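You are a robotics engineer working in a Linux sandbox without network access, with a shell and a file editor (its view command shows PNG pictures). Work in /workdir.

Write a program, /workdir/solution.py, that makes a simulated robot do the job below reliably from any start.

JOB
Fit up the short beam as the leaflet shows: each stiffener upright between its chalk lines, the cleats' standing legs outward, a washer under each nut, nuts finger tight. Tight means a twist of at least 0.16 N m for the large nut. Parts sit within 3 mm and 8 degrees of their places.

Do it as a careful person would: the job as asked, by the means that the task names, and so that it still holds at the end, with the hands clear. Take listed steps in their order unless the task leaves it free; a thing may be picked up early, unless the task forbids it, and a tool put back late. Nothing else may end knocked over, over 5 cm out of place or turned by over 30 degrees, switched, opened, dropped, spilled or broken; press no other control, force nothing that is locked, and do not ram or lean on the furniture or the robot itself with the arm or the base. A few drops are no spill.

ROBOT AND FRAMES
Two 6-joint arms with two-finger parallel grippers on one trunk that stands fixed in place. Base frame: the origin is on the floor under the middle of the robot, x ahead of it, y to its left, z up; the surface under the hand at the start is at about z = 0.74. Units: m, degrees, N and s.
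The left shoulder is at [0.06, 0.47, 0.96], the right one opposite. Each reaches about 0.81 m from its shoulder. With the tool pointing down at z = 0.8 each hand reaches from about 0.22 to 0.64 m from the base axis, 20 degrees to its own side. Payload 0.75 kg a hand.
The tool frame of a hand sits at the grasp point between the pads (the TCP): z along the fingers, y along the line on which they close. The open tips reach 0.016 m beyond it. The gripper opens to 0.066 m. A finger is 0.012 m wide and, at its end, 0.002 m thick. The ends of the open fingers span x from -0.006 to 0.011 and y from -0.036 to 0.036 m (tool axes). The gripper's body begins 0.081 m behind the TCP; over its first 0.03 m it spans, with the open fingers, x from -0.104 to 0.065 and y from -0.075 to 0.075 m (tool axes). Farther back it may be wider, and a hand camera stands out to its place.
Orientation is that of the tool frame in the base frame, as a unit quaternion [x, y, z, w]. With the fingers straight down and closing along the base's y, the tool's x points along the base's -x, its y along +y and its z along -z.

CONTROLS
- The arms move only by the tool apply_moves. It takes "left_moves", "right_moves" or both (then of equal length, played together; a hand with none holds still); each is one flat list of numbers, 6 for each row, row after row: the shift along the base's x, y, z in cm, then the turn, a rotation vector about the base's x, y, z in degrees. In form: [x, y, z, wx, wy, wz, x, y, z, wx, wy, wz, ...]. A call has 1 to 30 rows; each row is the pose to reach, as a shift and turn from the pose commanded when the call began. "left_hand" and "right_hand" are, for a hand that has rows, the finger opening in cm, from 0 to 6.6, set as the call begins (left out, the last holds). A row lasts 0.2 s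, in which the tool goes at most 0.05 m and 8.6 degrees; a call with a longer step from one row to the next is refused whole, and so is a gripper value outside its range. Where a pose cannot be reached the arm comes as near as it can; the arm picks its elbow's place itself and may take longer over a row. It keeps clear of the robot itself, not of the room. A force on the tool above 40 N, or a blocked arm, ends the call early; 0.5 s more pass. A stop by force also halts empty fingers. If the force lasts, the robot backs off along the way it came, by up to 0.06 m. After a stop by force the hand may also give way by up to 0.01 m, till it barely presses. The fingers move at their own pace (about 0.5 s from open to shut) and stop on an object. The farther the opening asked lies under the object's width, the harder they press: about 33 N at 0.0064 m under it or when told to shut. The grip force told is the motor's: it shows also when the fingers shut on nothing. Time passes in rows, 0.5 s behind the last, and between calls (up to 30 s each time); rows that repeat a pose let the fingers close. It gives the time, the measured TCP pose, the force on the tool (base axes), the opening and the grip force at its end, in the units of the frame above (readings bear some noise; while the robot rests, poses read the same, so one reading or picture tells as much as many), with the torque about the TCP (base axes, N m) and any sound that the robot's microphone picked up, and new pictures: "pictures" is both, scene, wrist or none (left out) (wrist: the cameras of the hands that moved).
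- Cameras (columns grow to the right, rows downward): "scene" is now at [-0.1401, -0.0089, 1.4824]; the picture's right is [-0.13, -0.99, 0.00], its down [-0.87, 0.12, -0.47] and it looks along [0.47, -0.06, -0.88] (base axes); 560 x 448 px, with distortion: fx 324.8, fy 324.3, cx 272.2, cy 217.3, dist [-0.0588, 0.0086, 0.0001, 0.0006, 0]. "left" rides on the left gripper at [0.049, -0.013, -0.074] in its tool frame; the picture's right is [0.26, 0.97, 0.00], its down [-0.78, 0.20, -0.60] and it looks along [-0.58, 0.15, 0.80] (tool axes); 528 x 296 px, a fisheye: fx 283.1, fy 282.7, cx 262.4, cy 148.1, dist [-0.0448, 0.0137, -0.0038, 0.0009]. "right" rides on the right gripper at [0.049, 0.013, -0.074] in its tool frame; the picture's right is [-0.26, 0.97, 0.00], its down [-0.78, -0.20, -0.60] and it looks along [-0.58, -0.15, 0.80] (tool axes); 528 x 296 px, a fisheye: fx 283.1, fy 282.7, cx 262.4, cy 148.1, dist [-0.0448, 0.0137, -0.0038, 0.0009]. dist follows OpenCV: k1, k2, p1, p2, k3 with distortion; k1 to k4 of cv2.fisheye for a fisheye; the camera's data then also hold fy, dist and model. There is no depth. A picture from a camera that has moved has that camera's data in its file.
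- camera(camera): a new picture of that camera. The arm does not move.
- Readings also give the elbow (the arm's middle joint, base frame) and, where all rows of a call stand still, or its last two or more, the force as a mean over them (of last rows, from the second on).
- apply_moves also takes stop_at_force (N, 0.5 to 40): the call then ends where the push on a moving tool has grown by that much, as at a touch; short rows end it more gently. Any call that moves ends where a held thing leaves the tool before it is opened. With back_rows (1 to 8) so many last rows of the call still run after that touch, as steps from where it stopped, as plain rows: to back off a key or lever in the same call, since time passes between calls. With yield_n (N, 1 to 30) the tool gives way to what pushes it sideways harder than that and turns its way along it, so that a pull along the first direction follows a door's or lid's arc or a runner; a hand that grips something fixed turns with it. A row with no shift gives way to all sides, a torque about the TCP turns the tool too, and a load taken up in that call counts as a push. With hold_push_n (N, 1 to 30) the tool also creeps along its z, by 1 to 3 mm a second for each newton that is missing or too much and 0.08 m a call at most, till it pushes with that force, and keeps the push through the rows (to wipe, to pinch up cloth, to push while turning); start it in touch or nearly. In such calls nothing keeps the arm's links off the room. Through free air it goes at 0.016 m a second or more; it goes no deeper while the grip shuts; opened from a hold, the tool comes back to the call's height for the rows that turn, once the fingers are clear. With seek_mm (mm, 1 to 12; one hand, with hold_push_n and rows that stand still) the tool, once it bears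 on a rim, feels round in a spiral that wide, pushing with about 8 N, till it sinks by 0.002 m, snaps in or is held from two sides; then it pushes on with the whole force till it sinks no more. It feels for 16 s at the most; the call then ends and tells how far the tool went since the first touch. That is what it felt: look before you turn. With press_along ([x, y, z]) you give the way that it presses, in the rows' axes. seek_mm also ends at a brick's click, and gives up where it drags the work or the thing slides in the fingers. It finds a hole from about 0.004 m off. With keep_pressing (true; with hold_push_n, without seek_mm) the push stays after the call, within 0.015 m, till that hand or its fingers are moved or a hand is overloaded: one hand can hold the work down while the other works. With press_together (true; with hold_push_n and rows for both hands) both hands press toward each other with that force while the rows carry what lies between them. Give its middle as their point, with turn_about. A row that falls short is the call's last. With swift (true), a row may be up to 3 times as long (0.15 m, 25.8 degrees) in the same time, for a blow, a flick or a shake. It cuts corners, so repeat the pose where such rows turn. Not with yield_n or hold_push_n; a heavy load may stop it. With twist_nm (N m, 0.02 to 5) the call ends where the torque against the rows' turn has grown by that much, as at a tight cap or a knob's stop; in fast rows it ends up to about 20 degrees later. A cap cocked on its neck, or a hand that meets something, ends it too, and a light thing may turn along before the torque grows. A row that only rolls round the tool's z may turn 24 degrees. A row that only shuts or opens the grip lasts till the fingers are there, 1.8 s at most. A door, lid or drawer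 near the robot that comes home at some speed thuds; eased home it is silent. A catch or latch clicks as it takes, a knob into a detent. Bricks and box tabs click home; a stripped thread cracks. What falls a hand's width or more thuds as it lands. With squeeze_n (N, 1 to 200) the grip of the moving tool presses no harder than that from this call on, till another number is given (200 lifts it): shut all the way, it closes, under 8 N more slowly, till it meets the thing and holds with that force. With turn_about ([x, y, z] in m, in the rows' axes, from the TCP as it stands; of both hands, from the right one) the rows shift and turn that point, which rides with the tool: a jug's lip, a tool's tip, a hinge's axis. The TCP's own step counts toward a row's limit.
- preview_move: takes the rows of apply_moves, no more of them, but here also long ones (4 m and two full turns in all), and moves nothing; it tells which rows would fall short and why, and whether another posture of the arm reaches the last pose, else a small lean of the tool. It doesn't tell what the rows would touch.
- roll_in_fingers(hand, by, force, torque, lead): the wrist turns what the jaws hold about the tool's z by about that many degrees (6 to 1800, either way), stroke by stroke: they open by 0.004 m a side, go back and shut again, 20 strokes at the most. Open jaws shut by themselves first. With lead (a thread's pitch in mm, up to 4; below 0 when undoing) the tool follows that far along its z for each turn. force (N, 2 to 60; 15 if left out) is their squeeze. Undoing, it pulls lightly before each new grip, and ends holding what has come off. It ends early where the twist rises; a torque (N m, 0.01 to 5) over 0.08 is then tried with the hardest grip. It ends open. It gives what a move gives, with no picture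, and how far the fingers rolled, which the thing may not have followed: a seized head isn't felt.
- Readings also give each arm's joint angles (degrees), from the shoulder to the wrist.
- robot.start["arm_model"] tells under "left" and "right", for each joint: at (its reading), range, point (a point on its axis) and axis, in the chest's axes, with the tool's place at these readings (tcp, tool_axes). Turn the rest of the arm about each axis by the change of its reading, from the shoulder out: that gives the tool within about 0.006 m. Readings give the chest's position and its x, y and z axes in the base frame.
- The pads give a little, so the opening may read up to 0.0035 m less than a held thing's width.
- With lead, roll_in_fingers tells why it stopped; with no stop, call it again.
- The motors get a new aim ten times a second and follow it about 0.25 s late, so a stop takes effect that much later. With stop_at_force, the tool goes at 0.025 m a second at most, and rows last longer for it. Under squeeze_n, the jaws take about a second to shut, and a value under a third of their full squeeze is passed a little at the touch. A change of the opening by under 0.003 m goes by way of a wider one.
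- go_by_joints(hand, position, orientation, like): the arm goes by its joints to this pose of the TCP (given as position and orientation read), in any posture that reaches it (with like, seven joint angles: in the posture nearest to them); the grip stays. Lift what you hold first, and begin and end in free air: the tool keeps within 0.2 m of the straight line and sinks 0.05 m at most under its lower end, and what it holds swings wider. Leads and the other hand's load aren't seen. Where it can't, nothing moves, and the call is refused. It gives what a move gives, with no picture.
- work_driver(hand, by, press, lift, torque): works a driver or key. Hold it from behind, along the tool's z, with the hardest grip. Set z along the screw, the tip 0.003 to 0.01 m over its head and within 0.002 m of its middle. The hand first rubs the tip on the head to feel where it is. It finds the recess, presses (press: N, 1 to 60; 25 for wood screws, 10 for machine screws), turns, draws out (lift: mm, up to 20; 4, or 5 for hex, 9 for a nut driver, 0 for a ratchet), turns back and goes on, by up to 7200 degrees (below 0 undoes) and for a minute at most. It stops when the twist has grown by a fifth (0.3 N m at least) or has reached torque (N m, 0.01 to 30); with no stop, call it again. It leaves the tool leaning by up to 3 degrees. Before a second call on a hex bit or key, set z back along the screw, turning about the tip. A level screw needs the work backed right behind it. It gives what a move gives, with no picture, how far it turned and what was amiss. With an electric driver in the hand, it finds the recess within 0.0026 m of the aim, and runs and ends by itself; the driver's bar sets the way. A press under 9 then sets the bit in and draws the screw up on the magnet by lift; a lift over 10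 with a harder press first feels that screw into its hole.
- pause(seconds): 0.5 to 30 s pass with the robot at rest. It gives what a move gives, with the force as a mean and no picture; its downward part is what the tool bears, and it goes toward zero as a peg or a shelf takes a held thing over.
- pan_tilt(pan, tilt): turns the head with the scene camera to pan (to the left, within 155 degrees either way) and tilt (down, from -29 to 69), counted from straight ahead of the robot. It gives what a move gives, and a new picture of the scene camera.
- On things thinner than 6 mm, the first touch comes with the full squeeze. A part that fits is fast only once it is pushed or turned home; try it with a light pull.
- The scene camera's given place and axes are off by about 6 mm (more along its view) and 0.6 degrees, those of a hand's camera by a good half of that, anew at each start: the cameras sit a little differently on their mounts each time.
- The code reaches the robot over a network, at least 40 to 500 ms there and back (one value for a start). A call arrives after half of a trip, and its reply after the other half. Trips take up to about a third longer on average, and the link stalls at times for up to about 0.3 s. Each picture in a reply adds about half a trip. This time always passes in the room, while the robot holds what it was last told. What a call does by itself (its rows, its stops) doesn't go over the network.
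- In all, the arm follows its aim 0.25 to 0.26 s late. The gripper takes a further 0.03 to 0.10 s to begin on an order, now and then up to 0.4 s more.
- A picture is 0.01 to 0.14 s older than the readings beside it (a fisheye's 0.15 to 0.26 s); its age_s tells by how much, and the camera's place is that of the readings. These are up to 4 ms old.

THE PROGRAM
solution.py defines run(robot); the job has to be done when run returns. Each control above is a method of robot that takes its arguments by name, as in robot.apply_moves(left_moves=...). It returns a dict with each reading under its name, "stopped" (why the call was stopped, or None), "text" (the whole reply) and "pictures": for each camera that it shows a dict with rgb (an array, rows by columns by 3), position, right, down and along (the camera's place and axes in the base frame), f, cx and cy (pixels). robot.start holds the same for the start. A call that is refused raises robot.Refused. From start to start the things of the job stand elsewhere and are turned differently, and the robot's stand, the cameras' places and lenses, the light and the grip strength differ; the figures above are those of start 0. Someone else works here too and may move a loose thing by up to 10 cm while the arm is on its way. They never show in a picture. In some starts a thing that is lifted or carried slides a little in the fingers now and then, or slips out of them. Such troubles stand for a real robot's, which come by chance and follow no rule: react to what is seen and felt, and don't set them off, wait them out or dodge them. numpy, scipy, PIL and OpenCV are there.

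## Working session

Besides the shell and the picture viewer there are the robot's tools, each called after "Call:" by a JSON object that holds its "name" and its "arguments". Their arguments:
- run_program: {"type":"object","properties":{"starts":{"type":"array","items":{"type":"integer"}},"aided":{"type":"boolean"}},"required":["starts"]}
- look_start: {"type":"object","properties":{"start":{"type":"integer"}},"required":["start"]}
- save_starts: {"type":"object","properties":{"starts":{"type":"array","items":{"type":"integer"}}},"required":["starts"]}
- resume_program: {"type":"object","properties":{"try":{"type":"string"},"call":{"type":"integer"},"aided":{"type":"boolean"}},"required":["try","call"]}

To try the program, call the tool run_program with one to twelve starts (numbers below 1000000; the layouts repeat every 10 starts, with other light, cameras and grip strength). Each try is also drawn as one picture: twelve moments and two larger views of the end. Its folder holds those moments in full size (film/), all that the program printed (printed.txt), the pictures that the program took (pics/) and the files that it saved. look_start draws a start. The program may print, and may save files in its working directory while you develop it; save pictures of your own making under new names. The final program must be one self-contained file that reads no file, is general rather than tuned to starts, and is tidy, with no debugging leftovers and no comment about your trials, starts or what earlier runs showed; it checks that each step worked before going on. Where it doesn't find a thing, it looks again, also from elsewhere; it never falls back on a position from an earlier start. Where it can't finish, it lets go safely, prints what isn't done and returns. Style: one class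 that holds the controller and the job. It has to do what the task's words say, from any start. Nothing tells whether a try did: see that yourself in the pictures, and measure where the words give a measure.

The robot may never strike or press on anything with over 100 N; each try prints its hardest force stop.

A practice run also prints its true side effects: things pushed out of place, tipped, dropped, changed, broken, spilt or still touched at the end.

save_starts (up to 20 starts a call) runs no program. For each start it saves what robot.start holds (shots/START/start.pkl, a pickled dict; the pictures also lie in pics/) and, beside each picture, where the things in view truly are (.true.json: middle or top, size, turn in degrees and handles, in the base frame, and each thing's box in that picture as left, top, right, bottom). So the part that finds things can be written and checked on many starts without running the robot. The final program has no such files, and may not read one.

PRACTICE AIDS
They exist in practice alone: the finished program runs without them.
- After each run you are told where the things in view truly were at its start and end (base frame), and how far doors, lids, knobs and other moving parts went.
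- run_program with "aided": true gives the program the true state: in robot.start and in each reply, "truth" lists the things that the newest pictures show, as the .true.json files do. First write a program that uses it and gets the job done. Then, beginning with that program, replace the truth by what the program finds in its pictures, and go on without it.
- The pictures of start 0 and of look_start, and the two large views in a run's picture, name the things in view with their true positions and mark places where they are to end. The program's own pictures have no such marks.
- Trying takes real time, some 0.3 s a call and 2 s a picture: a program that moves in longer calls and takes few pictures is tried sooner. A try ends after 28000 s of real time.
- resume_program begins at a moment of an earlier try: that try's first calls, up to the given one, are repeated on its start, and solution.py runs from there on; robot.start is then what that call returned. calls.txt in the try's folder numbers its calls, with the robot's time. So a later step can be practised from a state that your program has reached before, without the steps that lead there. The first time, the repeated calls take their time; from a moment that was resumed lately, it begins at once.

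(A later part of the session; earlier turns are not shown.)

```bash
cd /workdir && ls && cmp clean_v2.py solution.py && echo same && wc -l src/*.py && ls runs | tail -20
```

```text
__pycache__
a.txt
b.txt
ba.py
build.sh
cal1.pkl
cal1.py
cal2.py
cal3.pkl
cal3.py
cal4.py
clean_v1.py
clean_v2.py
dev.py
e1.py
e2.py
e3.py
e4.py
e5.py
ed.py
extra.py
fin1.py
fin2.py
first.pkl
firsts.pkl
fr1.py
geo.py
kin.py
lk.py
main.py
main_t23.py
mc_c0.txt
mc_c2.txt
mc_n0.txt
mc_n1.txt
mc_s0.txt
mc_s1.txt
mc_w.txt
mk.sh
mont.py
ovm.py
p1.py
p2.py
p3.py
pics
pv.py
rec.py
resume.py
resumes.py
rp.py
runs
shots
sl.sh
solution.py
src
src_bak1
src_bak2
src_bak3
src_bak4
src_bak5
src_bak6
src_bak7
src_bak8
src_bak9
src_old
src_old2
src_v1
src_v2
st.py
start0
t1.py
t10.py
t11.py
t12.py
t13.py
t14.py
t15.py
t16.py
t17.py
t18.py
t18.txt
t19.py
t2.py
t20.py
t21.py
t22.py
t23.py
t23_heavy.txt
t24.py
t25.py
t26.py
t27.py
t28.py
t29.py
t3.py
t30.py
t31.py
t32.py
t33.py
t34.py
t35.py
t36.py
t37.py
t38.py
t39.py
t4.py
t40.py
t41.py
t42.py
t43.py
t44.py
t45.py
t46.py
t47.py
t48.py
t49.py
t5.py
t50.py
t51.py
t52.py
t53.py
t6.py
t7.py
t8.py
t9.py
tail.py
up.py
v
vis.py
x1.py
x2.py
x3.py
x4.py
same
   236 src/a_base.py
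   362 src/b_shapes.py
   479 src/c_vision.py
   315 src/d_control.py
   337 src/e_find.py
   290 src/f_plan.py
   326 src/g_handle.py
   162 src/h_nuts.py
   137 src/i_job.py
  2644 total
037_start93
037_start94
037_start95
037_start96
037_start97
037_start98
037_start99
038_start91
039_start1010
039_start1011
039_start1012
039_start1013
039_start1014
039_start1015
039_start1016
039_start1017
039_start1018
039_start1019
039_start91
039_start98
```

```bash
cd /workdir && cat src/f_plan.py
```

```text
    # ------------------------------------------------------------ planning
    # A way is a grip with the tool's pose at one place, and a cost.

    def solids(self, *without, fixed=True):
        """All that stands on the bench, but for what the hands hold."""
        away = [*without, *(arm.part for arm in self.arms.values())]
        solids = [body for thing in self.things if all(thing is not other for other in away)
                  for body in placed(SHAPES[thing.kind], thing.pose)]
        return solids + (placed(SHAPES["beam"], self.beam) + [PLATFORM]) * fixed

    def strain(self, hand, tool, rise=0.0, load=0.0):
        """How hard a pose, one that much higher and lifting a load there are: from 0 for easy to 1 at the limits."""
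        span = stretch(hand, tool)
        if not 0.2 < span < REACH:
            return np.inf
        q = self.motor_angles(hand, tool)
        heavy = shoulder_torque(hand, q, load) - self.arms[hand].strength + 1.25 if load else 0
        q = q / DEG
        return max((span - 0.54) / (REACH - 0.54), (-q[2] - 50) / 16, (q[1] - 55) / 14.3, (abs(q[3]) - 60) / 40,
                   (30 - q[4]) / 18, (q[4] - 100) / 20, (abs(q[5]) - 130) / 33, heavy,
                   self.strain(hand, shifted(tool, rise * UP)) if rise else 0)

    @staticmethod
    def room(hand, opening, tool, solids):
        """How freely the hand stands at a pose; that its fingertips come close to a floor does not count."""
        return clearance(hand_shape(hand, opening), shifted(tool, 0.002 * UP), solids + [BENCH_TOP])

    def way_at(self, kind, pose, grip, solids, rise, load=0.0, blockers=()):
        """The best way to hold a part at a pose by a grip and raise it, with a view past the blockers."""
        reached, ways = [], []
        for turn in range(0, 360, {"washer": 20, "nut": 10}.get(kind, PERIOD[kind])):
            tool = pose @ level((0, 0, 0), turn * DEG) @ grip.pose
            if (strain := self.strain(grip.hand, tool, rise, load)) < 1:
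                off_flats, wrist = abs(wrap(turn, PERIOD[kind])), to_polar(grip.hand, tool)[3] / np.pi
                reached.append((strain ** 2 + 0.3 * wrist ** 2 + 0.06 * off_flats, tool))
        for cost, tool in sorted(reached, key=lambda option: option[0]):
            if ways and cost > cheapest(ways).cost:
                break
            room = self.room(grip.hand, grip.opening, tool, solids)
            if room > 0.002:
                eye = carry(tool, MOUNT[grip.hand][:3, 3] - 0.04 * UP)
                unseen = hidden(blockers, eye, carry(pose, SHAPES[kind].points[::5]), 0).mean()
                ways.append(SimpleNamespace(grip=grip, tool=tool, cost=cost + 2 * unseen + max(2 - room / 0.0025, 0)))
        return cheapest(ways)

    def sweep(self, grip, point, opening, solids, rise, margin=0.002):
        """The widest range of turns (low, high) through which a hand can take a round part at a point, or None."""
        middle = bearing_of(grip.hand, point) - heading_of(grip.pose)

        def works(turn):
            tool = level(point, middle + turn * DEG) @ grip.pose
            return self.strain(grip.hand, tool, rise) < 1 and self.room(grip.hand, opening, tool, solids) > margin

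        for step in (12, 2):
            turns = np.arange(-180, 180, step)
            starts, ends = np.flatnonzero(np.diff(np.r_[0, list(map(works, turns)), 0])).reshape(-1, 2).T
            if len(starts):
                low, high = turns[starts[np.argmax(ends - starts)]], turns[ends[np.argmax(ends - starts)] - 1]
                while works(low - 1):
                    low -= 1
                while works(high + 1):
                    high += 1
                return middle + low * DEG, middle + high * DEG
        return None

    def way_to_seat(self, kind, seat, grip, solids):
        """A washer is let go over its seat, higher where room is short; a nut is set on the top of its stud."""
        facts = KINDS[kind]
        if kind in ("stiffener", "cleat"):
            return self.way_at(kind, seat, grip, solids, facts.hover)
        for rise in (0.005, 0.009, 0.013, 0.016) if kind == "washer" else (facts.entry - facts.probe,):
            point = seat[:3, 3] + rise * UP
            turns = self.sweep(grip, point, facts.release, solids, facts.hover - rise)
            if turns and turns[1] - turns[0] > 3 * DEG:
                low, high = turns
                spare = min(20 * DEG, (high - low) / 2)
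                turn = high - spare / 2 if kind == "nut" else np.clip(-heading_of(grip.pose), low + spare, high - spare)
                return SimpleNamespace(grip=grip, tool=level(point, turn) @ grip.pose,
                                       cost=0.4 / (high - low) + 50 * rise * (kind == "washer"))
        return None

    def ways_to_take(self, part, grips, rise, load):
        others = self.solids(part)
        solids = others + placed(SHAPES[part.kind], part.pose) * (not self.fallen(part))
        ways = [way for grip in grips if (way := self.way_at(part.kind, part.pose, grip, solids, rise, load, others))]
        for way in ways:
            way.cost += way.grip.cost
        return sorted(ways, key=lambda way: way.cost)

    @staticmethod
    def fallen(part):
        return rest_of(part.kind, part.pose) > 0

    def sits_in(self, part, seat):
        """Whether a stiffener stands in the beam so near a seat that it need only be slid there."""
        off = np.abs(carry(inverse(seat), part.pose[:3, 3]))
        square = abs(part.pose[:3, 0] @ seat[:3, 0]) > 0.93 and lean_of(part.pose) < 8 * DEG
        return part.kind == "stiffener" and square and (off < (0.006, 0.03, 0.025)).all()

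    def on_bench(self, pose):
        return pose[2, 3] < self.beam[2, 3] - BEARER + 0.002

    def can_lift(self, part, pose):
        """Whether the beam leaves the way up free."""
        thing, solids = SHAPES[part.kind], placed(SHAPES["beam"], self.beam)
        lowest = carry(pose, thing.points)[:, 2].min()
        if not self.on_bench(frame(lowest * UP)) or not lies_evenly(part.kind, pose, 8 * DEG):
            return True
        return all(clearance(thing, shifted(pose, rise * UP), solids) > 0.0025 for rise in (0.006, 0.02, 0.05))

    def inset(self, part, pose):
        """How far a part lies within the bench as the head sees it."""
        return depth_in(self.bench, carry(pose, SHAPES[part.kind].points[::3]) + 0.05 * UP).min()

    def free_spots(self, part, leans=()):
        """Poses on the bench where the part would lie clear of all else; upright, unless leans are given."""
        yaws = np.arange(0, 360 if leans else PERIOD[part.kind], 30 if leans or KINDS[part.kind].mass else 360) * DEG
        thing, solids, spots = SHAPES[part.kind], self.solids(part), []
        rows = np.arange(0.27, self.beam[0, 3] + 0.06, 0.025 if part.kind == "stiffener" else 0.04)
        for x, y, yaw, lean in product(rows, np.arange(-0.5, 0.51, 0.05), yaws, leans or [np.eye(3)]):
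            pose = frame((x, y, self.beam[2, 3] - BEARER - (thing.points @ lean[2]).min()), rot_z(yaw) @ lean)
            if self.inset(part, pose) > INSET and clearance(thing, pose, solids, 0.03) > (0.028 if leans else 0.016):
                spots.append(pose)
        return spots

    def way_down(self, part, grip, here, spots):
        """The best way to put a part on one of these spots from the tool's pose here, or None."""
        hand, solids, ways = grip.hand, self.solids(part), []
        q = self.motor_angles(hand, here)
        for spot in sorted(spots, key=lambda spot: apart(spot, here)):
            if way := self.way_at(part.kind, spot, grip, solids, 0.025):
                raising = max(q[1] - self.motor_angles(hand, way.tool)[1], 0) * self.overloaded(hand, q)
                way.cost += 5 * apart(spot, here) + 20 * raising + lean_of(spot) % (np.pi / 2)
                ways.append(way)
            if len(ways) > 60:
                break
        return cheapest(ways)

    def leeway(self, part):
        """A function that gives the part's room after a slide by so many centimetres along x and y; or None where
        it would run into something or come too near the bench's edge."""
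        thing, home = SHAPES[part.kind], part.pose
        floor = carry(home, thing.points)[:, 2].min()
        solids = [body for body in self.solids(part) if body.high[2] > floor + 0.0015]
        least, inset = min(clearance(thing, home, solids), 0.002) - 0.0005, min(self.inset(part, home) - 0.005, INSET)

        @lru_cache(maxsize=None)
        def room_after(x, y):
            pose = shifted(home, (x / 100, y / 100, 0))
            room = clearance(thing, pose, solids, 0.03)
            return room if room > least - 0.001 * (least < 0) and self.inset(part, pose) > inset else None

        return room_after

    def slides(self, part, first=0.0):
        """Poses to which the part can slide straight, each with the room that it has there."""
        room_after, slides = self.leeway(part), []
        for angle in np.unique(np.r_[first + np.arange(0, 360, 30), np.arange(0, 360, 90)]) * DEG:
            for centimetres in range(1, 13):
                shift = centimetres * rot_z(angle)[:, 0]
                if (room := room_after(*shift[:2])) is None:
                    break
                if centimetres % 3 == 0 and self.can_lift(part, pose := shifted(part.pose, shift / 100)):
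                    slides.append((pose, room))
        return slides

    def way_out(self, part, grips):
        """A function that tells how many centimetres a shifted part has still to slide, round all that is in its way,
        till one of these grips takes it."""
        home, room_after, goals = part.pose, self.leeway(part), []
        for x, y, _ in flood([(0, 0)], room_after, 32):
            part.pose = shifted(home, (x / 100, y / 100, 0))
            if len(goals) < 6 and x % 3 == y % 3 == 0 and self.ways_to_take(part, grips, 0.02, 0.0):
                goals.append((x, y))
        part.pose, table = home, np.array(flood(goals, room_after, 40) or [(0, 0, 0)])
        return lambda shift: bool(goals) * (table[:, 2] + 4 * np.abs(table[:, :2] - 100 * shift[:2]).sum(1)).min()

    def rakes(self, part, shift):
        """The ways for the shut fingertips to stand behind a part and move it by a shift. A cleat is moved by its
        crest, over which the far finger of a hand rolled on its side can also hook."""
        points, ahead = carry(part.pose, filling(part.kind)), shift / np.linalg.norm(shift)
        middle, top, across = points.mean(0), points[:, 2].max(), np.cross(UP, ahead)
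        height = top - 0.012 if part.kind == "cleat" else points[:, 2].min() + 0.0015
        solids, itself = self.solids(part), placed(SHAPES[part.kind], part.pose)
        rolls, dip = (0, 1, -1) if part.kind == "cleat" else (0,), top - height + 0.005
        for share in (0, 0.15, -0.15, 0.33, -0.33):
            aside = share * np.ptp(points @ across)
            line_up = points[(np.abs((points - middle) @ across - aside) < 0.006) & (points[:, 2] > height - 0.002)]
            if not len(line_up):
                continue
            point = np.r_[(middle + aside * across + ((line_up - middle) @ ahead).min() * ahead)[:2], height]
            for hand, tilt, turn, roll in product(SIDE, RAKE_TILTS, range(-90, 91, 30), rolls):
                tool, opening = pointing(point, bearing_of(hand, point) + turn * DEG, tilt * DEG), 0.032 * abs(roll)
                tool = tool @ level((0, 0, 0), roll * np.pi / 2) @ frame((-0.005, -roll * opening / 2, -TIP))
                if self.strain(hand, tool) > 1 or roll and (tilt < 20 or tool[:3, 2] @ ahead > -0.3):
                    continue
                fingers = hand_shape(hand, opening)
                back = next((back for back in np.arange(0.004, 0.06, 0.003)
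                             if clearance(fingers, shifted(tool, -back * ahead), itself) > 0.002), np.inf)
                track = [shifted(tool, along * shift - back * ahead) for along in (0, 0.5, 1) if back < 0.06]
                strain = max((self.strain(hand, pose, 0.03) for pose in track), default=np.inf)
                if strain < 1 and min(self.room(hand, opening, pose, solids) for pose in track) > 0.003:
                    cost = strain ** 2 + (tilt / 50) ** 2 + abs(turn) / 300 + 40 * abs(aside) + 20 * back
                    yield SimpleNamespace(grip=SimpleNamespace(hand=hand, opening=opening), shift=shift, dip=dip,
                                          tool=shifted(track[0], dip * UP), cost=cost)

    def way_to_shove(self, part, grips):
        """The best rake that brings a part within reach of these grips, or nearer to that."""
        home, goals, ways = part.pose, [], []
        side, still_to_go = home[:3, int(part.kind == "cleat")], self.way_out(part, grips)
        for part.pose, room in self.slides(part, np.arctan2(side[1], side[0]) / DEG):
            if (length := apart(part.pose, home)) < 0.07:
                shift, far = (part.pose - home)[:3, 3], min(apart(part.pose, frame(at)) for at in SHOULDER.values())
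                along = (shift @ side / length) ** 2 * (KINDS[part.kind].mass > 0)
                cost = 0 if self.ways_to_take(part, grips, 0.02, 0.0) else 2 + 0.5 * still_to_go(shift)
                cost += 25 * max(far - 0.48, 0) - 60 * room + 3 * length + 4 * along * (1.1 - along)
                goals.append((cost, shift))
        part.pose = home
        for cost, shift in sorted(goals, key=lambda goal: goal[0]):
            if ways and cost > cheapest(ways).cost - 0.3:
                break
            for way in self.rakes(part, shift):
                way.cost += cost
                ways.append(way)
        return cheapest(ways)

    def detour(self, part, takes, onward, dragging):
        """The best leg to a place on the bench where one of the onward ways (if any are given) can take the part.
        A nut that may be wedged under the beam is best pulled square to it, and by a jaw's face."""
        wedged = part.kind == "nut" and not self.can_lift(part, part.pose)
        takes, onward = ([way for hand in SIDE for way in [way for way in ways if way.grip.hand == hand][:5]]
                         for ways in (takes, sorted(onward, key=lambda way: way.cost + way.grip.cost)))

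        def leg_to(spot, solids):
            there = solids and solids + placed(SHAPES[part.kind], spot)
            rest = min((way.cost + way.grip.cost + take.cost for way in onward
                        if (take := self.way_at(part.kind, spot, way.grip, there, 0.02, KINDS[part.kind].mass))),
                       default=None)
            if not onward:
                rest = 20 * min(abs(apart(spot, frame(point)) - 0.42) for point in SHOULDER.values())
            legs = []
            for take in takes if rest is not None else ():
                hand, slid = take.grip.hand, shifted(take.tool, spot[:3, 3] - part.pose[:3, 3])
                if not dragging:
                    put = self.way_at(part.kind, spot, take.grip, solids, 0.02)
                elif self.strain(hand, slid) < 1 and self.room(hand, take.grip.opening, slid, solids) > 0.002:
                    way = (slid - take.tool)[:3, 3] / apart(spot, part.pose)
                    slant, across = abs(np.prod(way @ self.beam[:3, :2])), 1 - abs(way @ slid[:3, 1])
                    cost = self.strain(hand, slid) ** 2 + wedged * (16 * slant + 2 * across)
                    put = SimpleNamespace(tool=slid, cost=cost)
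                else:
                    put = None
                if put:
                    legs.append(SimpleNamespace(take=take, put=put.tool, manner="drag" if dragging else "relay",
                                                cost=1.5 + take.cost + put.cost + rest + apart(spot, part.pose)))
            return cheapest(legs)

        spots = [pose for pose, room in self.slides(part) if room > 0.01] if dragging else self.free_spots(part)
        ranked = sorted((leg.cost, index) for index, spot in enumerate(spots) if (leg := leg_to(spot, [])))
        solids, legs = self.solids(part), []
        for cost, index in ranked:
            if legs and cost > cheapest(legs).cost - 0.3:
                break
            legs += filter(None, [leg_to(spots[index], solids)])
        return cheapest(legs)

    def plan(self, part, seat, burden=1.0):
        """The next leg of a part's way: straight to its seat, else carried or dragged to a better place.
        The arm must be able to lift that share of its weight."""
        kind, solids, on_bench = part.kind, self.solids(part), self.on_bench(part.pose)
        grips = grips_for(kind, not part.holder)
        rise = KINDS[kind].hover if part.pose[2, 3] > self.beam[2, 3] + 0.02 else 0.02
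        rise, load = (0.01, 0.0) if self.sits_in(part, seat) else (rise, burden * KINDS[kind].mass)
        takes = self.ways_to_take(part, grips, rise, load) if self.can_lift(part, part.pose) else []
        legs = []
        for take in takes:
            if legs and take.cost > cheapest(legs).cost:
                break
            if put := self.way_to_seat(kind, seat, take.grip, solids):
                legs.append(SimpleNamespace(take=take, put=put.tool, manner="seat", cost=take.cost + put.cost))
        if legs and cheapest(legs).cost < 3 or self.sits_in(part, seat):
            return cheapest(legs)
        onward = list(filter(None, (self.way_to_seat(kind, seat, grip, solids) for grip in grips_for(kind, True))))
        if takes and onward:
            legs += filter(None, [self.detour(part, takes, onward, False)])
        if not legs and onward and on_bench and kind != "washer":
            takes = self.ways_to_take(part, grips_for(kind, True, True), 0.0, 0.0)
            return self.detour(part, takes, onward, True) or self.detour(part, takes, [], True)
        return cheapest(legs)
```

```bash
cd /workdir && cat t52.py && cat t46.py && cat src/g_handle.py
```

```text
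from t51 import *
import sys
def cases(lay,side,n,seed=0):
    s=base(lay); rng=np.random.default_rng(seed+lay*10+side+1)
    part=max(s.all_of('stiffener'),key=lambda p:side*p.pose[1,3]); h=part.holder.pose[:3,3]; part.holder=None; part.stray=True; out=[]
    while len(out)<n:
        near=len(out)%2==0
        x,y=h[:2]+(rng.uniform(-0.075,-0.03) if near else rng.uniform(0.03,0.2),rng.uniform(-0.04,0.04) if near else side*rng.uniform(-0.13,0.04))
        yaw=90+rng.normal()*(12 if near else 35)+180*rng.integers(2); p=flat(s,x,y,yaw,1+rng.integers(2))
        if clearance(SHAPES['stiffener'],p,s.solids(part))>-0.001: out.append(p)
    return s,part,out
if __name__=='__main__':
  for lay in map(int,sys.argv[2:]):
    for side in (1,-1):
        s,part,P=cases(lay,side,int(sys.argv[1])); good=0; t=time.process_time()
        for p in P:
            part.pose=p; log,ok=chain_of(s,part); good+=ok
            if not ok or len(log)>2: print('  ',lay,side,(middle_of('stiffener',p)[:2]*1000).round(),f"y{yaw_of(p)/DEG:.0f}",' '.join(log),flush=True)
        print(lay,side,good,'/',len(P),f"{time.process_time()-t:.0f}s",flush=True)
from lk import *
from st import state
import time
s=state('033_start84',86); L=loadlog('runs/033_start84/log.pkl'); s.reply=L[86][2]
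part=s.loose('cleat')[0]; s.vain_shoves=[]
home=part.pose
for x,y in ((0.689,0.249),(0.72,0.25),(0.74,0.3),(0.76,0.4),(0.72,0.42)):
  for yaw in (-43,0,45,90,135,180,225,270):
    part.pose=level((x,y,home[2,3]),yaw*DEG); t=time.time()
    if clearance(SHAPES['cleat'],part.pose,s.solids(part))<0.002: print(x,y,yaw,'collides'); continue
    ch=s.next_leg('cleat')
    if ch: print(x,y,yaw,ch[2].manner,f"{ch[2].cost:.1f}"); continue
    w=s.way_to_shove(part,grips_for('cleat',True))
    print(x,y,yaw,w and (w.grip.opening,w.shift[:2]*1000,round(w.cost,1),f"h{heading_of(w.tool)/DEG:.0f} t{to_polar(w.grip.hand,w.tool)[4]/DEG:.0f}",carry(inverse(part.pose)@w.tool,(0.005,0,TIP))*1000),f"{time.time()-t:.0f}s",flush=True)

    # ------------------------------------------------------------ handling

    def use(self, hand):
        """Makes room for a hand by parking the other."""
        self.park("left" if hand == "right" else "right")

    def view_of(self, hand, tool, back):
        """A free pose drawn back along the fingers, from which the camera sees the place between them."""
        view, solids = tool @ frame((0, 0, -back)), self.solids()
        while self.room(hand, round(self.arms[hand].opening, 3), view, solids) < 0.005:
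            view = shifted(view, 0.005 * UP)
        return from_polar(hand, to_polar(hand, view), REACH)

    def reach_for(self, part, way):
        """Closes in on a part, looking as it goes. Returns False if the part lies otherwise than planned for."""
        hand, grip, planned = way.grip.hand, inverse(part.pose) @ way.tool, inverse(self.beam) @ part.pose
        liftable = self.can_lift(part, part.pose)
        self.use(hand)
        for step, back in enumerate((0.075, 0.035, 0.035)[part.seen_close:]):
            before = inverse(self.beam) @ part.pose
            go = self.move if step else self.travel
            go(hand, self.view_of(hand, part.pose @ grip, back), opening=way.grip.opening, look=True)
            if not self.sight_part(self.look(hand), part, 0.012 if part.seen_close else 0.02) and not part.confirmed:
                self.confirm(part)
                return False
            change = untwist(inverse(planned) @ inverse(self.beam) @ part.pose)
            if np.linalg.norm(change[:3]) > 0.008 or np.linalg.norm(change[3:]) > 6 * DEG:
                return False
            if liftable and not self.can_lift(part, part.pose):
                return False
            tool, solids = part.pose @ grip, self.solids(part) if self.fallen(part) else self.solids()
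            if self.strain(hand, tool) > 1.1 or self.room(hand, way.grip.opening, tool, solids) < 0.001:
                return False
            if back < 0.05 and apart(before, inverse(self.beam) @ part.pose) < 0.004:
                break
        part.confirmed = False
        self.move(hand, tool @ frame((0, 0, -0.012)), 0.015)
        self.move(hand, tool, 0.004)
        self.settle(hand, tool, 0.001, 2)
        if np.linalg.norm(gap(self.tool(hand), tool)[:3]) > 0.003:
            part.seen_close = False
            raise RuntimeError(f"the hand did not get to the {part.kind}")
        return True

    def gripping(self, hand):
        width = self.arms[hand].grip.width
        return min(width - 0.004, width * 0.8) < self.reply[hand + "_grip_width"] < width * 1.25 + 0.001

    def shut(self, grip):
        """Shuts the fingers. Returns whether they hold something of the grip's width."""
        arm = self.arms[grip.hand]
        arm.grip, arm.halt = grip, self.tool(grip.hand)
        self.send(grip.hand, [arm.aim], 0.0)
        return self.gripping(grip.hand)

    def grasp(self, part, grip):
        hand, arm = grip.hand, self.arms[grip.hand]
        if not self.shut(grip):
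            self.relax(hand, grip.opening)
            self.confirm(part)
            raise RuntimeError(f"the fingers missed the {part.kind}")
        turn = wrap(yaw_of(inverse(part.pose) @ self.tool(hand) @ inverse(grip.pose)), PERIOD[part.kind] * DEG)
        lying = part.pose @ level((0, 0, 0), yaw_of(inverse(part.pose) @ self.tool(hand) @ inverse(grip.pose)) - turn)
        off = untwist(inverse(self.tool(hand)) @ lying @ grip.pose) * (1, 0, 1, 0, 1, 0)
        arm.part, arm.hold, part.holder = part, twist(off) @ inverse(grip.pose), None

    def let_go(self, hand, opening):
        """Opens without a jerk, notes where the part was left, and draws back for a look at it."""
        arm = self.arms[hand]
        part, pose = arm.part, self.tool(hand) @ arm.hold
        self.relax(hand, opening)
        part.pose, part.stray, arm.part = level(pose[:3, 3], yaw_of(pose)), False, None
        self.move(hand, self.view_of(hand, self.tool(hand), 0.04), 0.012, look=True)
        return self.look(hand)

    def tool_for(self, hand, pose, planned):
        """The tool's pose that brings the held part to a pose, as near upright as room and reach allow."""
        arm = self.arms[hand]
        error = gap(planned @ arm.hold, pose)[3:]
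        if arm.part.kind in ("washer", "nut"):
            error = np.cross((planned @ arm.hold)[:3, 2], UP)
        options = []
        for share in (1, 0.5, 0):
            tool = moved(planned, np.r_[0, 0, 0, error * share])
            tool = shifted(tool, pose[:3, 3] - (tool @ arm.hold)[:3, 3])
            if np.linalg.norm(error) * (1 - share) < 4 * DEG:
                room = self.room(hand, KINDS[arm.part.kind].release, tool, self.solids())
                cost = max(self.strain(hand, tool, 0.02) - 1, 0) * 3 + max(0.002 - room, 0) * 500 + (1 - share) / 10
                options.append(SimpleNamespace(tool=tool, cost=cost))
        if cheapest(options).cost > 2:
            raise RuntimeError(f"the {arm.part.kind} has slid too far in the fingers")
        return cheapest(options).tool

    def work_loose(self, hand, way):
        """Pulls steadily at a nut that may stick under the beam, no harder than the grip bears. Tells if it came."""
        start = self.tool(hand)
        along = abs(way @ start[:3, 1])
        for limit in [0.006] + [0.0105] * 12:
            pull = way / max(along / 0.018, np.sqrt(max(way @ way - along ** 2, 0)) / limit, 1)
            goal = shifted(start, (self.tool(hand) - start)[:3, 3] * (1, 1, 0) + pull)
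            if self.move(hand, goal, 0.006, free=False):
                break
            came = apart(self.tool(hand), goal) < 0.45 * np.linalg.norm(pull)
            if not came:
                self.reply = self.robot.pause(seconds=6)
            if came or apart(self.tool(hand), start) > 0.014 or not self.gripping(hand):
                return self.gripping(hand)
        return False

    def drag(self, hand, goal):
        """Slides the held part over the bench, which bears its weight, and sees how far it has come."""
        arm, start = self.arms[hand], self.tool(hand)
        part, way = arm.part, (goal - start)[:3, 3] * (1, 1, 0)
        if part.kind != "nut" or self.work_loose(hand, way):
            self.move(hand, shifted(start, way - 0.001 * UP), 0.008, free=False)
        self.leave(hand, arm.grip.opening + 0.006)

    def leave(self, hand, opening):
        """Lets go of a part on the bench, and finds how it lies."""
        arm = self.arms[hand]
        part, leaning = arm.part, lean_of(self.tool(hand) @ arm.hold) > 20 * DEG
        pic = self.let_go(hand, opening)
        part.pose = level((*part.pose[:2, 3], self.beam[2, 3] - BEARER), yaw_of(part.pose))
        part.seen_close, part.stray = False, leaning
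        if leaning or not self.sight_part(pic, part, 0.025):
            part.stray = True
            self.confirm(part)

    def set_down(self, hand, put, grip):
        """Puts the held part on the bench."""
        arm, pose = self.arms[hand], put @ inverse(grip.pose)
        arm.load = KINDS[arm.part.kind].mass
        self.hop(hand, shifted(put, 0.025 * UP), look=True)
        self.look(hand)
        tool = put if lean_of(pose) > 20 * DEG else self.tool_for(hand, pose, put)
        self.move(hand, shifted(tool, 0.006 * UP), 0.01, free=tool is not put)
        self.move(hand, shifted(tool, -0.002 * UP), 0.003, free=False)
        self.leave(hand, grip.opening)

    def put_aside(self, hand):
        """Puts the held part on a free place of the bench nearby; if it cannot stand there, then as it lay.
        Where the fingertips reach below it, it is let go that much higher."""
        arm, here = self.arms[hand], self.tool(hand)
        part, grip = arm.part, SimpleNamespace(**{**vars(arm.grip), "pose": inverse(arm.hold)})
        for rise, leans in product((0, 0.006, 0.012, 0.02), ([], RESTS[part.kind][1:])):
            spots = [shifted(spot, rise * UP) for spot in self.free_spots(part, leans)]
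            if way := self.way_down(part, grip, here, spots):
                return self.set_down(hand, way.tool, grip)
        raise RuntimeError(f"there is no room to put the {part.kind} down")

    def take_along(self, part, leg):
        """Drags or carries a part to another place on the bench."""
        grip, put = leg.take.grip, inverse(self.beam) @ leg.put
        if self.reach_for(part, leg.take):
            self.grasp(part, grip)
            if leg.manner == "drag":
                self.drag(grip.hand, self.beam @ put)
            else:
                self.set_down(grip.hand, self.beam @ put, grip)

    def shove(self, part, grips):
        """Rakes a part that none of these grips gets at to a better place."""
        if not (way := self.way_to_shove(part, grips)):
            self.confirm(part)
            raise RuntimeError(f"no way was found to move a {part.kind}")
        if self.reach_for(part, way):
            hand = way.grip.hand
            behind = shifted(self.tool(hand), -way.dip * UP)
            self.move(hand, behind, 0.004, free=False)
            self.move(hand, shifted(behind, way.shift), 0.006, free=False)
            self.move(hand, shifted(self.tool(hand), (way.dip + 0.01) * UP), 0.008, free=False)
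            part.pose, part.stray = shifted(part.pose, 0.8 * way.shift), True
            self.confirm(part)

    def stand_up(self, part):
        """Takes a part that has fallen over. A stiffener is passed to the other hand, which sets it upright;
        any other part is put down leaning, so that it tips to a better rest."""
        grips, leans = rescue_grips(part.kind, rest_of(part.kind, part.pose))
        takes = self.ways_to_take(part, grips, 0.03, 0.0)[:12]
        if not takes or not self.can_lift(part, part.pose):
            leg = takes and self.detour(part, takes, [], True)
            return self.take_along(part, leg) if leg else self.shove(part, grips)
        spots = self.free_spots(part, leans) if leans else []
        puts = (self.way_down(part, way.grip, way.tool, spots) if leans else self.meeting(way.grip) for way in takes)
        take, put = next(((take, put) for take, put in zip(takes, puts) if put), (takes[0], None))
        if self.reach_for(part, take):
            self.grasp(part, take.grip)
            if put and leans:
                return self.set_down(take.grip.hand, put.tool, take.grip)
            if put:
                self.hand_over(take.grip.hand, put)
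            self.put_aside((put or take).grip.hand)

    def meeting(self, grip):
        """Where a stiffener held by its long edges is best shown to the other hand, and that hand's grip on it."""
        giver, takes, ways = grip.hand, [], []
        solids = placed(hand_shape(giver, grip.opening), grip.pose)
        for take, turn in product(grips_for("stiffener", True, True), (0, np.pi)):
            pose = level((0, 0, 0), turn) @ take.pose
            if take.hand != giver and clearance(hand_shape(take.hand, take.opening), pose, solids) > 0.008:
                takes.append(SimpleNamespace(**{**vars(take), "pose": pose}))
        for x, yaw, roll, take in product((0.33, 0.38), range(0, 360, 20), (35, 45, 55), takes):
            pose = frame((x, 0, self.beam[2, 3] + 0.17), rot_z(yaw * DEG) @ rot_x(roll * DEG))
            strain = max(self.strain(giver, pose @ grip.pose), self.strain(take.hand, pose @ take.pose))
            if strain < 0.95 and SIDE[giver] * (pose @ (take.pose - grip.pose))[1, 2] > 0.7:
                ways.append(SimpleNamespace(pose=pose, grip=take, cost=strain + take.cost))
        return cheapest(ways)

    def hand_over(self, giver, meeting):
        arm, grip = self.arms[giver], meeting.grip
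        part, taker, arm.load = arm.part, grip.hand, KINDS[arm.part.kind].mass
        self.travel(giver, meeting.pose @ inverse(arm.hold), look=True)
        self.look(giver)
        self.settle(giver, meeting.pose @ inverse(arm.hold), 0.002)
        tool = self.tool(giver) @ arm.hold @ grip.pose
        self.travel(taker, tool @ frame((0, 0, -0.09)), opening=grip.opening)
        self.move(taker, tool, 0.01, free=False)
        if np.linalg.norm(gap(self.tool(taker), tool)[:3]) > 0.008 or not self.shut(grip):
            self.relax(taker, grip.opening)
            self.move(taker, tool @ frame((0, 0, -0.09)), 0.015)
            self.park(taker)
            raise RuntimeError("the stiffener could not be passed to the other hand")
        other, arm.part = self.arms[taker], None
        other.part, other.hold, other.load = part, inverse(grip.pose), arm.load
        self.relax(giver, arm.grip.opening)
        self.move(giver, self.tool(giver) @ frame((0, 0, -0.09)), 0.015)
        self.park(giver)

    def askew(self, hand, tool):
        """The turn about its middle that gives a held stiffener room between the flanges, and the hand most ease."""
        middle, solids = frame((tool @ self.arms[hand].hold)[:3, 3]), self.solids()
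        ways = []
        for turn in np.array([18, -18, 14, -14, 10, -10]) * DEG:
            turned = middle @ level((0, 0, 0), turn) @ inverse(middle) @ tool
            strain = self.strain(hand, turned, KINDS["stiffener"].hover)
            if strain < 1 and self.room(hand, PLATE_THICK, turned, solids) > 0.002:
                ways.append(SimpleNamespace(turn=turn, cost=strain - 10 * abs(turn)))
        return cheapest(ways).turn if ways else 0.0

    def insert(self, hand, seat, put, grip):
        """Carries the held part over its seat and lowers it till it is home; it feels round if it stands on top.
        A stiffener goes down askew and is squared on the web."""
        arm, kind = self.arms[hand], self.arms[hand].part.kind
        facts, put, arm.load = KINDS[kind], inverse(self.beam) @ put, KINDS[kind].mass
        last = (put @ inverse(grip.pose))[2, 3] - seat[2, 3]
        inside, nudge, turn = max(facts.entry - facts.probe, last), np.zeros(3), 0.0

        def at(height):
            goal = self.beam @ put @ inverse(grip.pose) @ level((0, 0, 0), turn)
            return shifted(self.tool_for(hand, goal, goal @ grip.pose), nudge + (height - last) * UP)

        def off_seat():
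            if not self.gripping(hand):
                raise RuntimeError(f"the {kind} slipped out")
            return (self.tool(hand) @ arm.hold - at(0) @ arm.hold)[:3, 3]

        def lower(height, stride):
            self.move(hand, at(height), stride, free=False)
            return off_seat()

        def is_in(off):
            return off[2] - inside + (np.linalg.norm(off[:2]) + 0.001) * (kind == "nut") < 0.004

        def enter():
            self.travel(hand, at(facts.hover + 0.008), look=True)
            self.look(hand)
            for x, y in ((0, 0), (0, 0), (1, 0), (-1, 0), (0, 1), (0, -1), (2, 0), (-2, 0)):
                nudge[:2] = 0.0022 * np.array([x + y, 0] if kind == "stiffener" else [x, y]) * (1 + (turn != 0))
                self.move(hand, at(facts.entry + 0.006), 0.012, look=True)
                self.look(hand)
                self.settle(hand, at(facts.entry + 0.004))
                if is_in(lower(inside - 0.004 * (kind == "nut"), 0.003)):
                    return
                if kind == "cleat":
                    circle = [shifted(at(inside), 0.003 * rot_z(a)[:, 0]) for a in np.arange(13) * np.pi / 6]
                    self.follow(hand, circle + [at(inside)], free=False)
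                    if is_in(off_seat()):
                        return
                self.move(hand, shifted(self.tool(hand), 0.008 * UP), 0.008, free=False)
            raise RuntimeError(f"the {kind} would not go in")

        if kind == "stiffener" and not (self.sits_in(arm.part, self.beam @ seat) and off_seat()[2] < 0.002):
            turn = self.askew(hand, at(0))
        if not self.sits_in(arm.part, self.beam @ seat):
            enter()
        for _ in range(5 if last < inside - 0.001 else 0):
            lower(last + 0.004, 0.005)
            if turn:
                lower(-0.003, 0.002)
                turn, nudge[:] = 0.0, 0
                self.follow(hand, between(self.tool(hand), at(0.001), 0.002, 2 * DEG), free=False)
                nudge[0] = off_seat()[0]
            off = lower(last - 0.001, 0.002)
            if off[2] > last + 0.002:
                off = lower(last - 0.003, 0.002)
            if kind != "stiffener" or abs(off[1]) < 0.0012 and off[2] < 0.004:
                break
            if off[2] > 0.004:
                turn = self.askew(hand, at(0))

    def is_seated(self, pic, part, seat, within=0.002, share=0.6):
        """Measures a part against its seat; a stiffener at its top, whose edges show best.
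        A part that is not seen there at all counts as a stray."""
        kind, goal = part.kind, self.beam @ seat
        turn = yaw_of(part.pose) - yaw_of(goal)
        goal = goal @ level((0, 0, 0), turn - wrap(turn, PERIOD[kind] * DEG))
        spread = {"stiffener": spread_of((0.0005, 0.002, 0.001), (0.15, 0.5, 1.5)),
                  "cleat": spread_of((0.001, 0.001, 0.002), (1, 1, 1.5)),
                  "washer": spread_of((0.0006, 0.0006, 0.003), (1, 1, 1.5))}[kind]
        fit = search(pic, SHAPES[kind], goal, spread, self.solids(part))
        part.stray = not fit or fit.share < share or fit.size < 15
        if part.stray:
            return False
        top = frame(PLATE_TALL * (kind == "stiffener") * UP)
        part.pose = level((fit.pose @ top - top)[:3, 3], yaw_of(fit.pose))
        error = untwist(inverse(goal @ top) @ fit.pose @ top)
        if kind == "washer":
            return error[2] < 0.012
        return np.linalg.norm(error[:3]) < within * (1 + (kind == "cleat")) and np.linalg.norm(error[3:]) < 4 * DEG

    def seen_seated(self, part, seat, within=0.002):
        """Like is_seated, by up to two new looks from aside."""
        middle = middle_of(part.kind, part.pose)
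        pics = (self.peer_at(middle, distance, shun) for distance, shun in ((0.11, None), (0.13, part.pose)))
        return any(self.is_seated(pic, part, seat, within) for pic in pics if pic)
```

```bash
cd /workdir && cat src/i_job.py && cat x3.py && cat resumes.py && cat mk.sh && ls runs/039_start1010 runs/039_start1010/film
```

```text
    # ------------------------------------------------------------ the job

    def open_seats(self, kind):
        taken = [part.seat for part in self.all_of(kind)]
        return [index for index in range(len(KINDS[kind].seats)) if index not in taken]

    def undone(self, kind):
        """How many seats of a kind still lack their part, or their nut's last turn."""
        return len(KINDS[kind].seats) - sum(part.seat is not None and (kind != "nut" or part.tight)
                                            for part in self.all_of(kind))

    def work_left(self):
        """What is still to do, in parts; a nut on its stud counts by its height."""
        heights = [nut.pose[2, 3] - self.seat_of(nut)[2, 3] for nut in self.started_nuts()]
        return sum(map(self.undone, STEPS)) - sum(0.9 - height / 0.02 for height in heights)

    def started_nuts(self):
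        return [nut for nut in self.all_of("nut") if nut.seat is not None and not nut.tight]

    def next_leg(self, kind):
        """Pairs loose parts with open seats by nearness, and gives the first pair that has a plan."""
        parts, indices = self.loose(kind), self.open_seats(kind)
        seats = [self.beam @ KINDS[kind].seats[index] for index in indices]
        distances = np.array([[apart(part.pose, seat) ** 2 for seat in seats] for part in parts])
        pairs = list(zip(*linear_sum_assignment(distances)))
        pairs.sort(key=lambda pair: (not parts[pair[0]].seen_close, pair[1]))
        pairs += [pair for pair in product(range(len(parts)), range(len(seats))) if pair not in pairs]
        for burden, (i, j) in product((1, 0.85, 0) if KINDS[kind].mass else (1,), pairs):
            if leg := self.plan(parts[i], seats[j], burden):
                return parts[i], indices[j], leg
        return None

    def advance(self, kind):
        """Takes one part one leg further."""
        if kind == "nut" and self.started_nuts():
            return self.run_down(self.started_nuts()[0])
        if not self.loose(kind) or self.missing(kind) and not self.searched:
            self.scout(kind)
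            if not self.missing(kind):
                return None
        if not self.loose(kind):
            raise RuntimeError(f"a {kind} was not found")
        if fallen := [part for part in self.loose(kind) if self.fallen(part)]:
            return self.stand_up(fallen[0])
        if not (choice := self.next_leg(kind)):
            part = self.loose(kind)[-1]
            return self.shove(part, grips_for(kind, True)) if part.seen_close else self.confirm(part)
        part, index, leg = choice
        if leg.manner != "seat":
            return self.take_along(part, leg)
        grip, seat, put = leg.take.grip, KINDS[kind].seats[index], inverse(self.beam) @ leg.put
        if not self.reach_for(part, leg.take):
            return None
        self.grasp(part, grip)
        self.insert(grip.hand, seat, self.beam @ level((0, part.allowance, 0)) @ put, grip)
        if kind == "nut":
            return self.start_nut(grip.hand, index, grip)
        seated = self.is_seated(self.let_go(grip.hand, KINDS[kind].release), part, seat)
        if not (seated or part.stray and self.seen_seated(part, seat)):
            if part.stray:
                self.confirm(part)
            elif kind == "stiffener":
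                miss = (inverse(self.beam) @ part.pose - seat)[1, 3]
                part.allowance = np.clip(part.allowance - 0.7 * miss, -0.005, 0.005) * (abs(miss) < 0.006)
            raise RuntimeError(f"the {kind} is not on its seat")
        part.seat = index
        if kind == "washer":
            part.pose = self.beam @ seat

    def recover(self):
        """Leaves the hands empty and open after a fault. A part that is caught fast is let go where it is."""
        for hand, arm in self.arms.items():
            tool, forced = self.tool(hand), "force" in (self.reply["stopped"] or "")
            if arm.part and (not self.gripping(hand) or forced and np.linalg.norm(gap(arm.halt, tool)[:3]) < 0.012):
                self.lose(arm.part, (tool @ arm.hold)[:3, 3])
                arm.part = None
            arm.halt = tool
            if arm.part:
                self.put_aside(hand)
            elif arm.opening < 0.01:
                self.relax(hand, min(self.reply[hand + "_grip_width"] + 0.012, 0.066))

    def inspect(self):
        """Looks once more at the stiffeners, which nothing holds in their places."""
        for part in self.all_of("stiffener"):
            if not self.seen_seated(part, KINDS["stiffener"].seats[part.seat], 0.0027):
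                part.seat = None
                if part.stray:
                    self.confirm(part)
                raise RuntimeError("a stiffener has left its place")
        self.inspected = True

    def prepare(self):
        for hand in SIDE:
            self.jump(hand, PARKED[hand])
        self.find_workplace()
        self.survey()
        for hand in SIDE:
            if not self.learn_arm(hand):
                raise RuntimeError(f"the {hand} camera did not find the beam")
            self.park(hand)

    def fit_up(self):
        """Works through the leaflet's steps; gives up after several faults or many moves without headway."""
        least, patience = np.inf, 0
        while not self.inspected:
            if self.work_left() < least - 0.03:
                least, patience = self.work_left(), 24
            if (patience := patience - 1) < 0:
                return
            try:
                self.recover()
                kind = next(filter(self.undone, STEPS), None)
                self.advance(kind) if kind else self.inspect()
            except self.faults as fault:
                print("Trouble:", fault)
                patience -= 3

    def withdraw(self):
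        self.recover()
        for hand in SIDE:
            self.park(hand)

    def do_job(self):
        for steps in ((self.prepare, self.fit_up), (self.withdraw,)):
            try:
                for step in steps:
                    step()
            except self.faults as fault:
                print("Stopped:", fault)
        left = [f"{count} x {kind}" for kind in STEPS if (count := self.undone(kind))]
        print("Not done: " + ", ".join(left) if left else "The beam is fitted up.")


def run(robot):
    BeamFitter(robot).do_job()

class Inj(Dev):
    drops={}; carrying=False; last='nut'; rescuing=False
    def stand_up(s,part):
        LOG(s.tag(),'STANDUP',part.kind,rest_of(part.kind,part.pose),s.rel(part.pose),s.true(part.kind,part.pose)); s.rescuing=True
        try: return super().stand_up(part)
        finally: s.rescuing=False
    def travel(s,hand,goal,**k):
        s.carrying=bool(s.arms[hand].part) and not s.rescuing
        try: return super().travel(hand,goal,**k)
        finally: s.carrying=False
    def follow(s,hand,poses,*a,**k):
        arm=s.arms[hand]
        if s.carrying and arm.part and s.drops.get(arm.part.kind) and k.get('free',True) and len(poses)>3:
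            s.carrying=False; kind=arm.part.kind
            if s.drops[kind].pop(0):
                n=int(s.rng.integers(min(4,len(poses)),len(poses)+1))
                super().follow(hand,poses[:n]); soft=KINDS[kind].mass and s.rng.random()<0.5
                LOG(s.tag(),'DROP',kind,n,len(poses),'soft' if soft else 'open',s.rel(s.tool(hand)@arm.hold))
                rest=poses[n:n+3] or poses[-1:]
                if soft:
                    super().follow(hand,rest+rest[-1:]*6,free=False,squeeze_n=1.0); s.send(hand,[arm.aim],squeeze_n=200)
                if s.gripping(hand):
                    super().follow(hand,rest,opening=KINDS[kind].width+0.012,free=False); s.send(hand,[arm.aim]*3,0.0)
                raise RuntimeError('injected drop')
        return super().follow(hand,poses,*a,**k)
    def undone(s,kind): return super().undone(kind) if STEPS.index(kind)<=STEPS.index(s.last) else 0
    def run_down(s,nut):
        if not s.drops: return super().run_down(nut)
        nut.tight=True; h=next(h for h in SIDE if np.linalg.norm(s.tool(h)[:3,3]-PARKED[h][:3,3])>0.03); s.move(h,s.view_of(h,s.tool(h),0.025),0.012)
def startno():
    import re
    return int(re.search(r'start(\d+)',os.getcwd()).group(1))
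def run(robot):
    s=Inj(robot); k=startno(); s.rng=np.random.default_rng(k)
    if 300<=k<400: s.drops={'stiffener':[1,0,0,1]}; s.last='stiffener'
    if 400<=k<500: s.drops={'cleat':[1,0,1,0,1]}; s.last='cleat'
    if 500<=k<600: s.drops={'washer':[1,0,1,0,0,1],'nut':[1,0,1,0,1]}
    if 600<=k<700: s.drops={'stiffener':[1,0,0,1],'cleat':[1,0,1,0,1]}; s.last='cleat'
    try: s.do_job()
    except Exception: LOG(traceback.format_exc()); raise
    finally: LOG(s.tag(),'END',{k:s.undone(k) for k in STEPS})
"""resumes.py run:call:kind:undone ...: builds solution.py to go on from several states (by start number), till so many of a kind are undone."""
import sys,pickle,base64,zlib,os
from main import *
S={}
for a in sys.argv[1:]:
    run,n,kind,k=a.split(':'); f=open(f'runs/{run}/states.pkl','rb')
    while True:
        m,s=pickle.load(f)
        if m==int(n): break
    S[int(run.split('start')[1])]=(int(n),s,kind,int(k))
open('extra.py','w').write(f'''
STATE={base64.b64encode(zlib.compress(pickle.dumps(S)))!r}
class Res(Dev):
    def advance(s,kind):
        if s.undone(s.goal[0])<=s.goal[1]: LOG('GOAL'); raise SystemExit
        return super().advance(kind)
    def stand_up(s,part):
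        LOG(s.tag(),'STANDUP',part.kind,rest_of(part.kind,part.pose),s.rel(part.pose),s.true(part.kind,part.pose)); return super().stand_up(part)
def run(robot):
    import base64,zlib,re
    n,state,*goal=pickle.loads(zlib.decompress(base64.b64decode(STATE)))[int(re.search(r'start(\\d+)',os.getcwd()).group(1))]
    s=Res(robot); vars(s).update({{k:v for k,v in state.items() if k not in('drops','rng','last')}}); s.robot.n=n; s.goal=goal; s.upgrade()
    s.bench=hull(np.minimum(s.bench.corners,(FARTHEST,9,9)))
    s.prepare=lambda: None
    try: s.do_job()
    except SystemExit: pass
    except Exception: LOG(traceback.format_exc()); raise
    finally: LOG(s.tag(),'END',{{k:s.undone(k) for k in STEPS}})
''')
os.system('./mk.sh extra.py')
#!/bin/bash
cd /workdir; ./build.sh && cat main.py tail.py "$@" > solution.py && python3 -c "import solution"
runs/039_start1010:
calls.txt
film
film.png
pics
printed.txt
solution.py

runs/039_start1010/film:
00_0s.png
01_33s.png
02_77s.png
03_130s.png
04_184s.png
05_258s.png
06_367s.png
07_513s.png
08_672s.png
09_833s.png
10_979s.png
11_1087s.png
```

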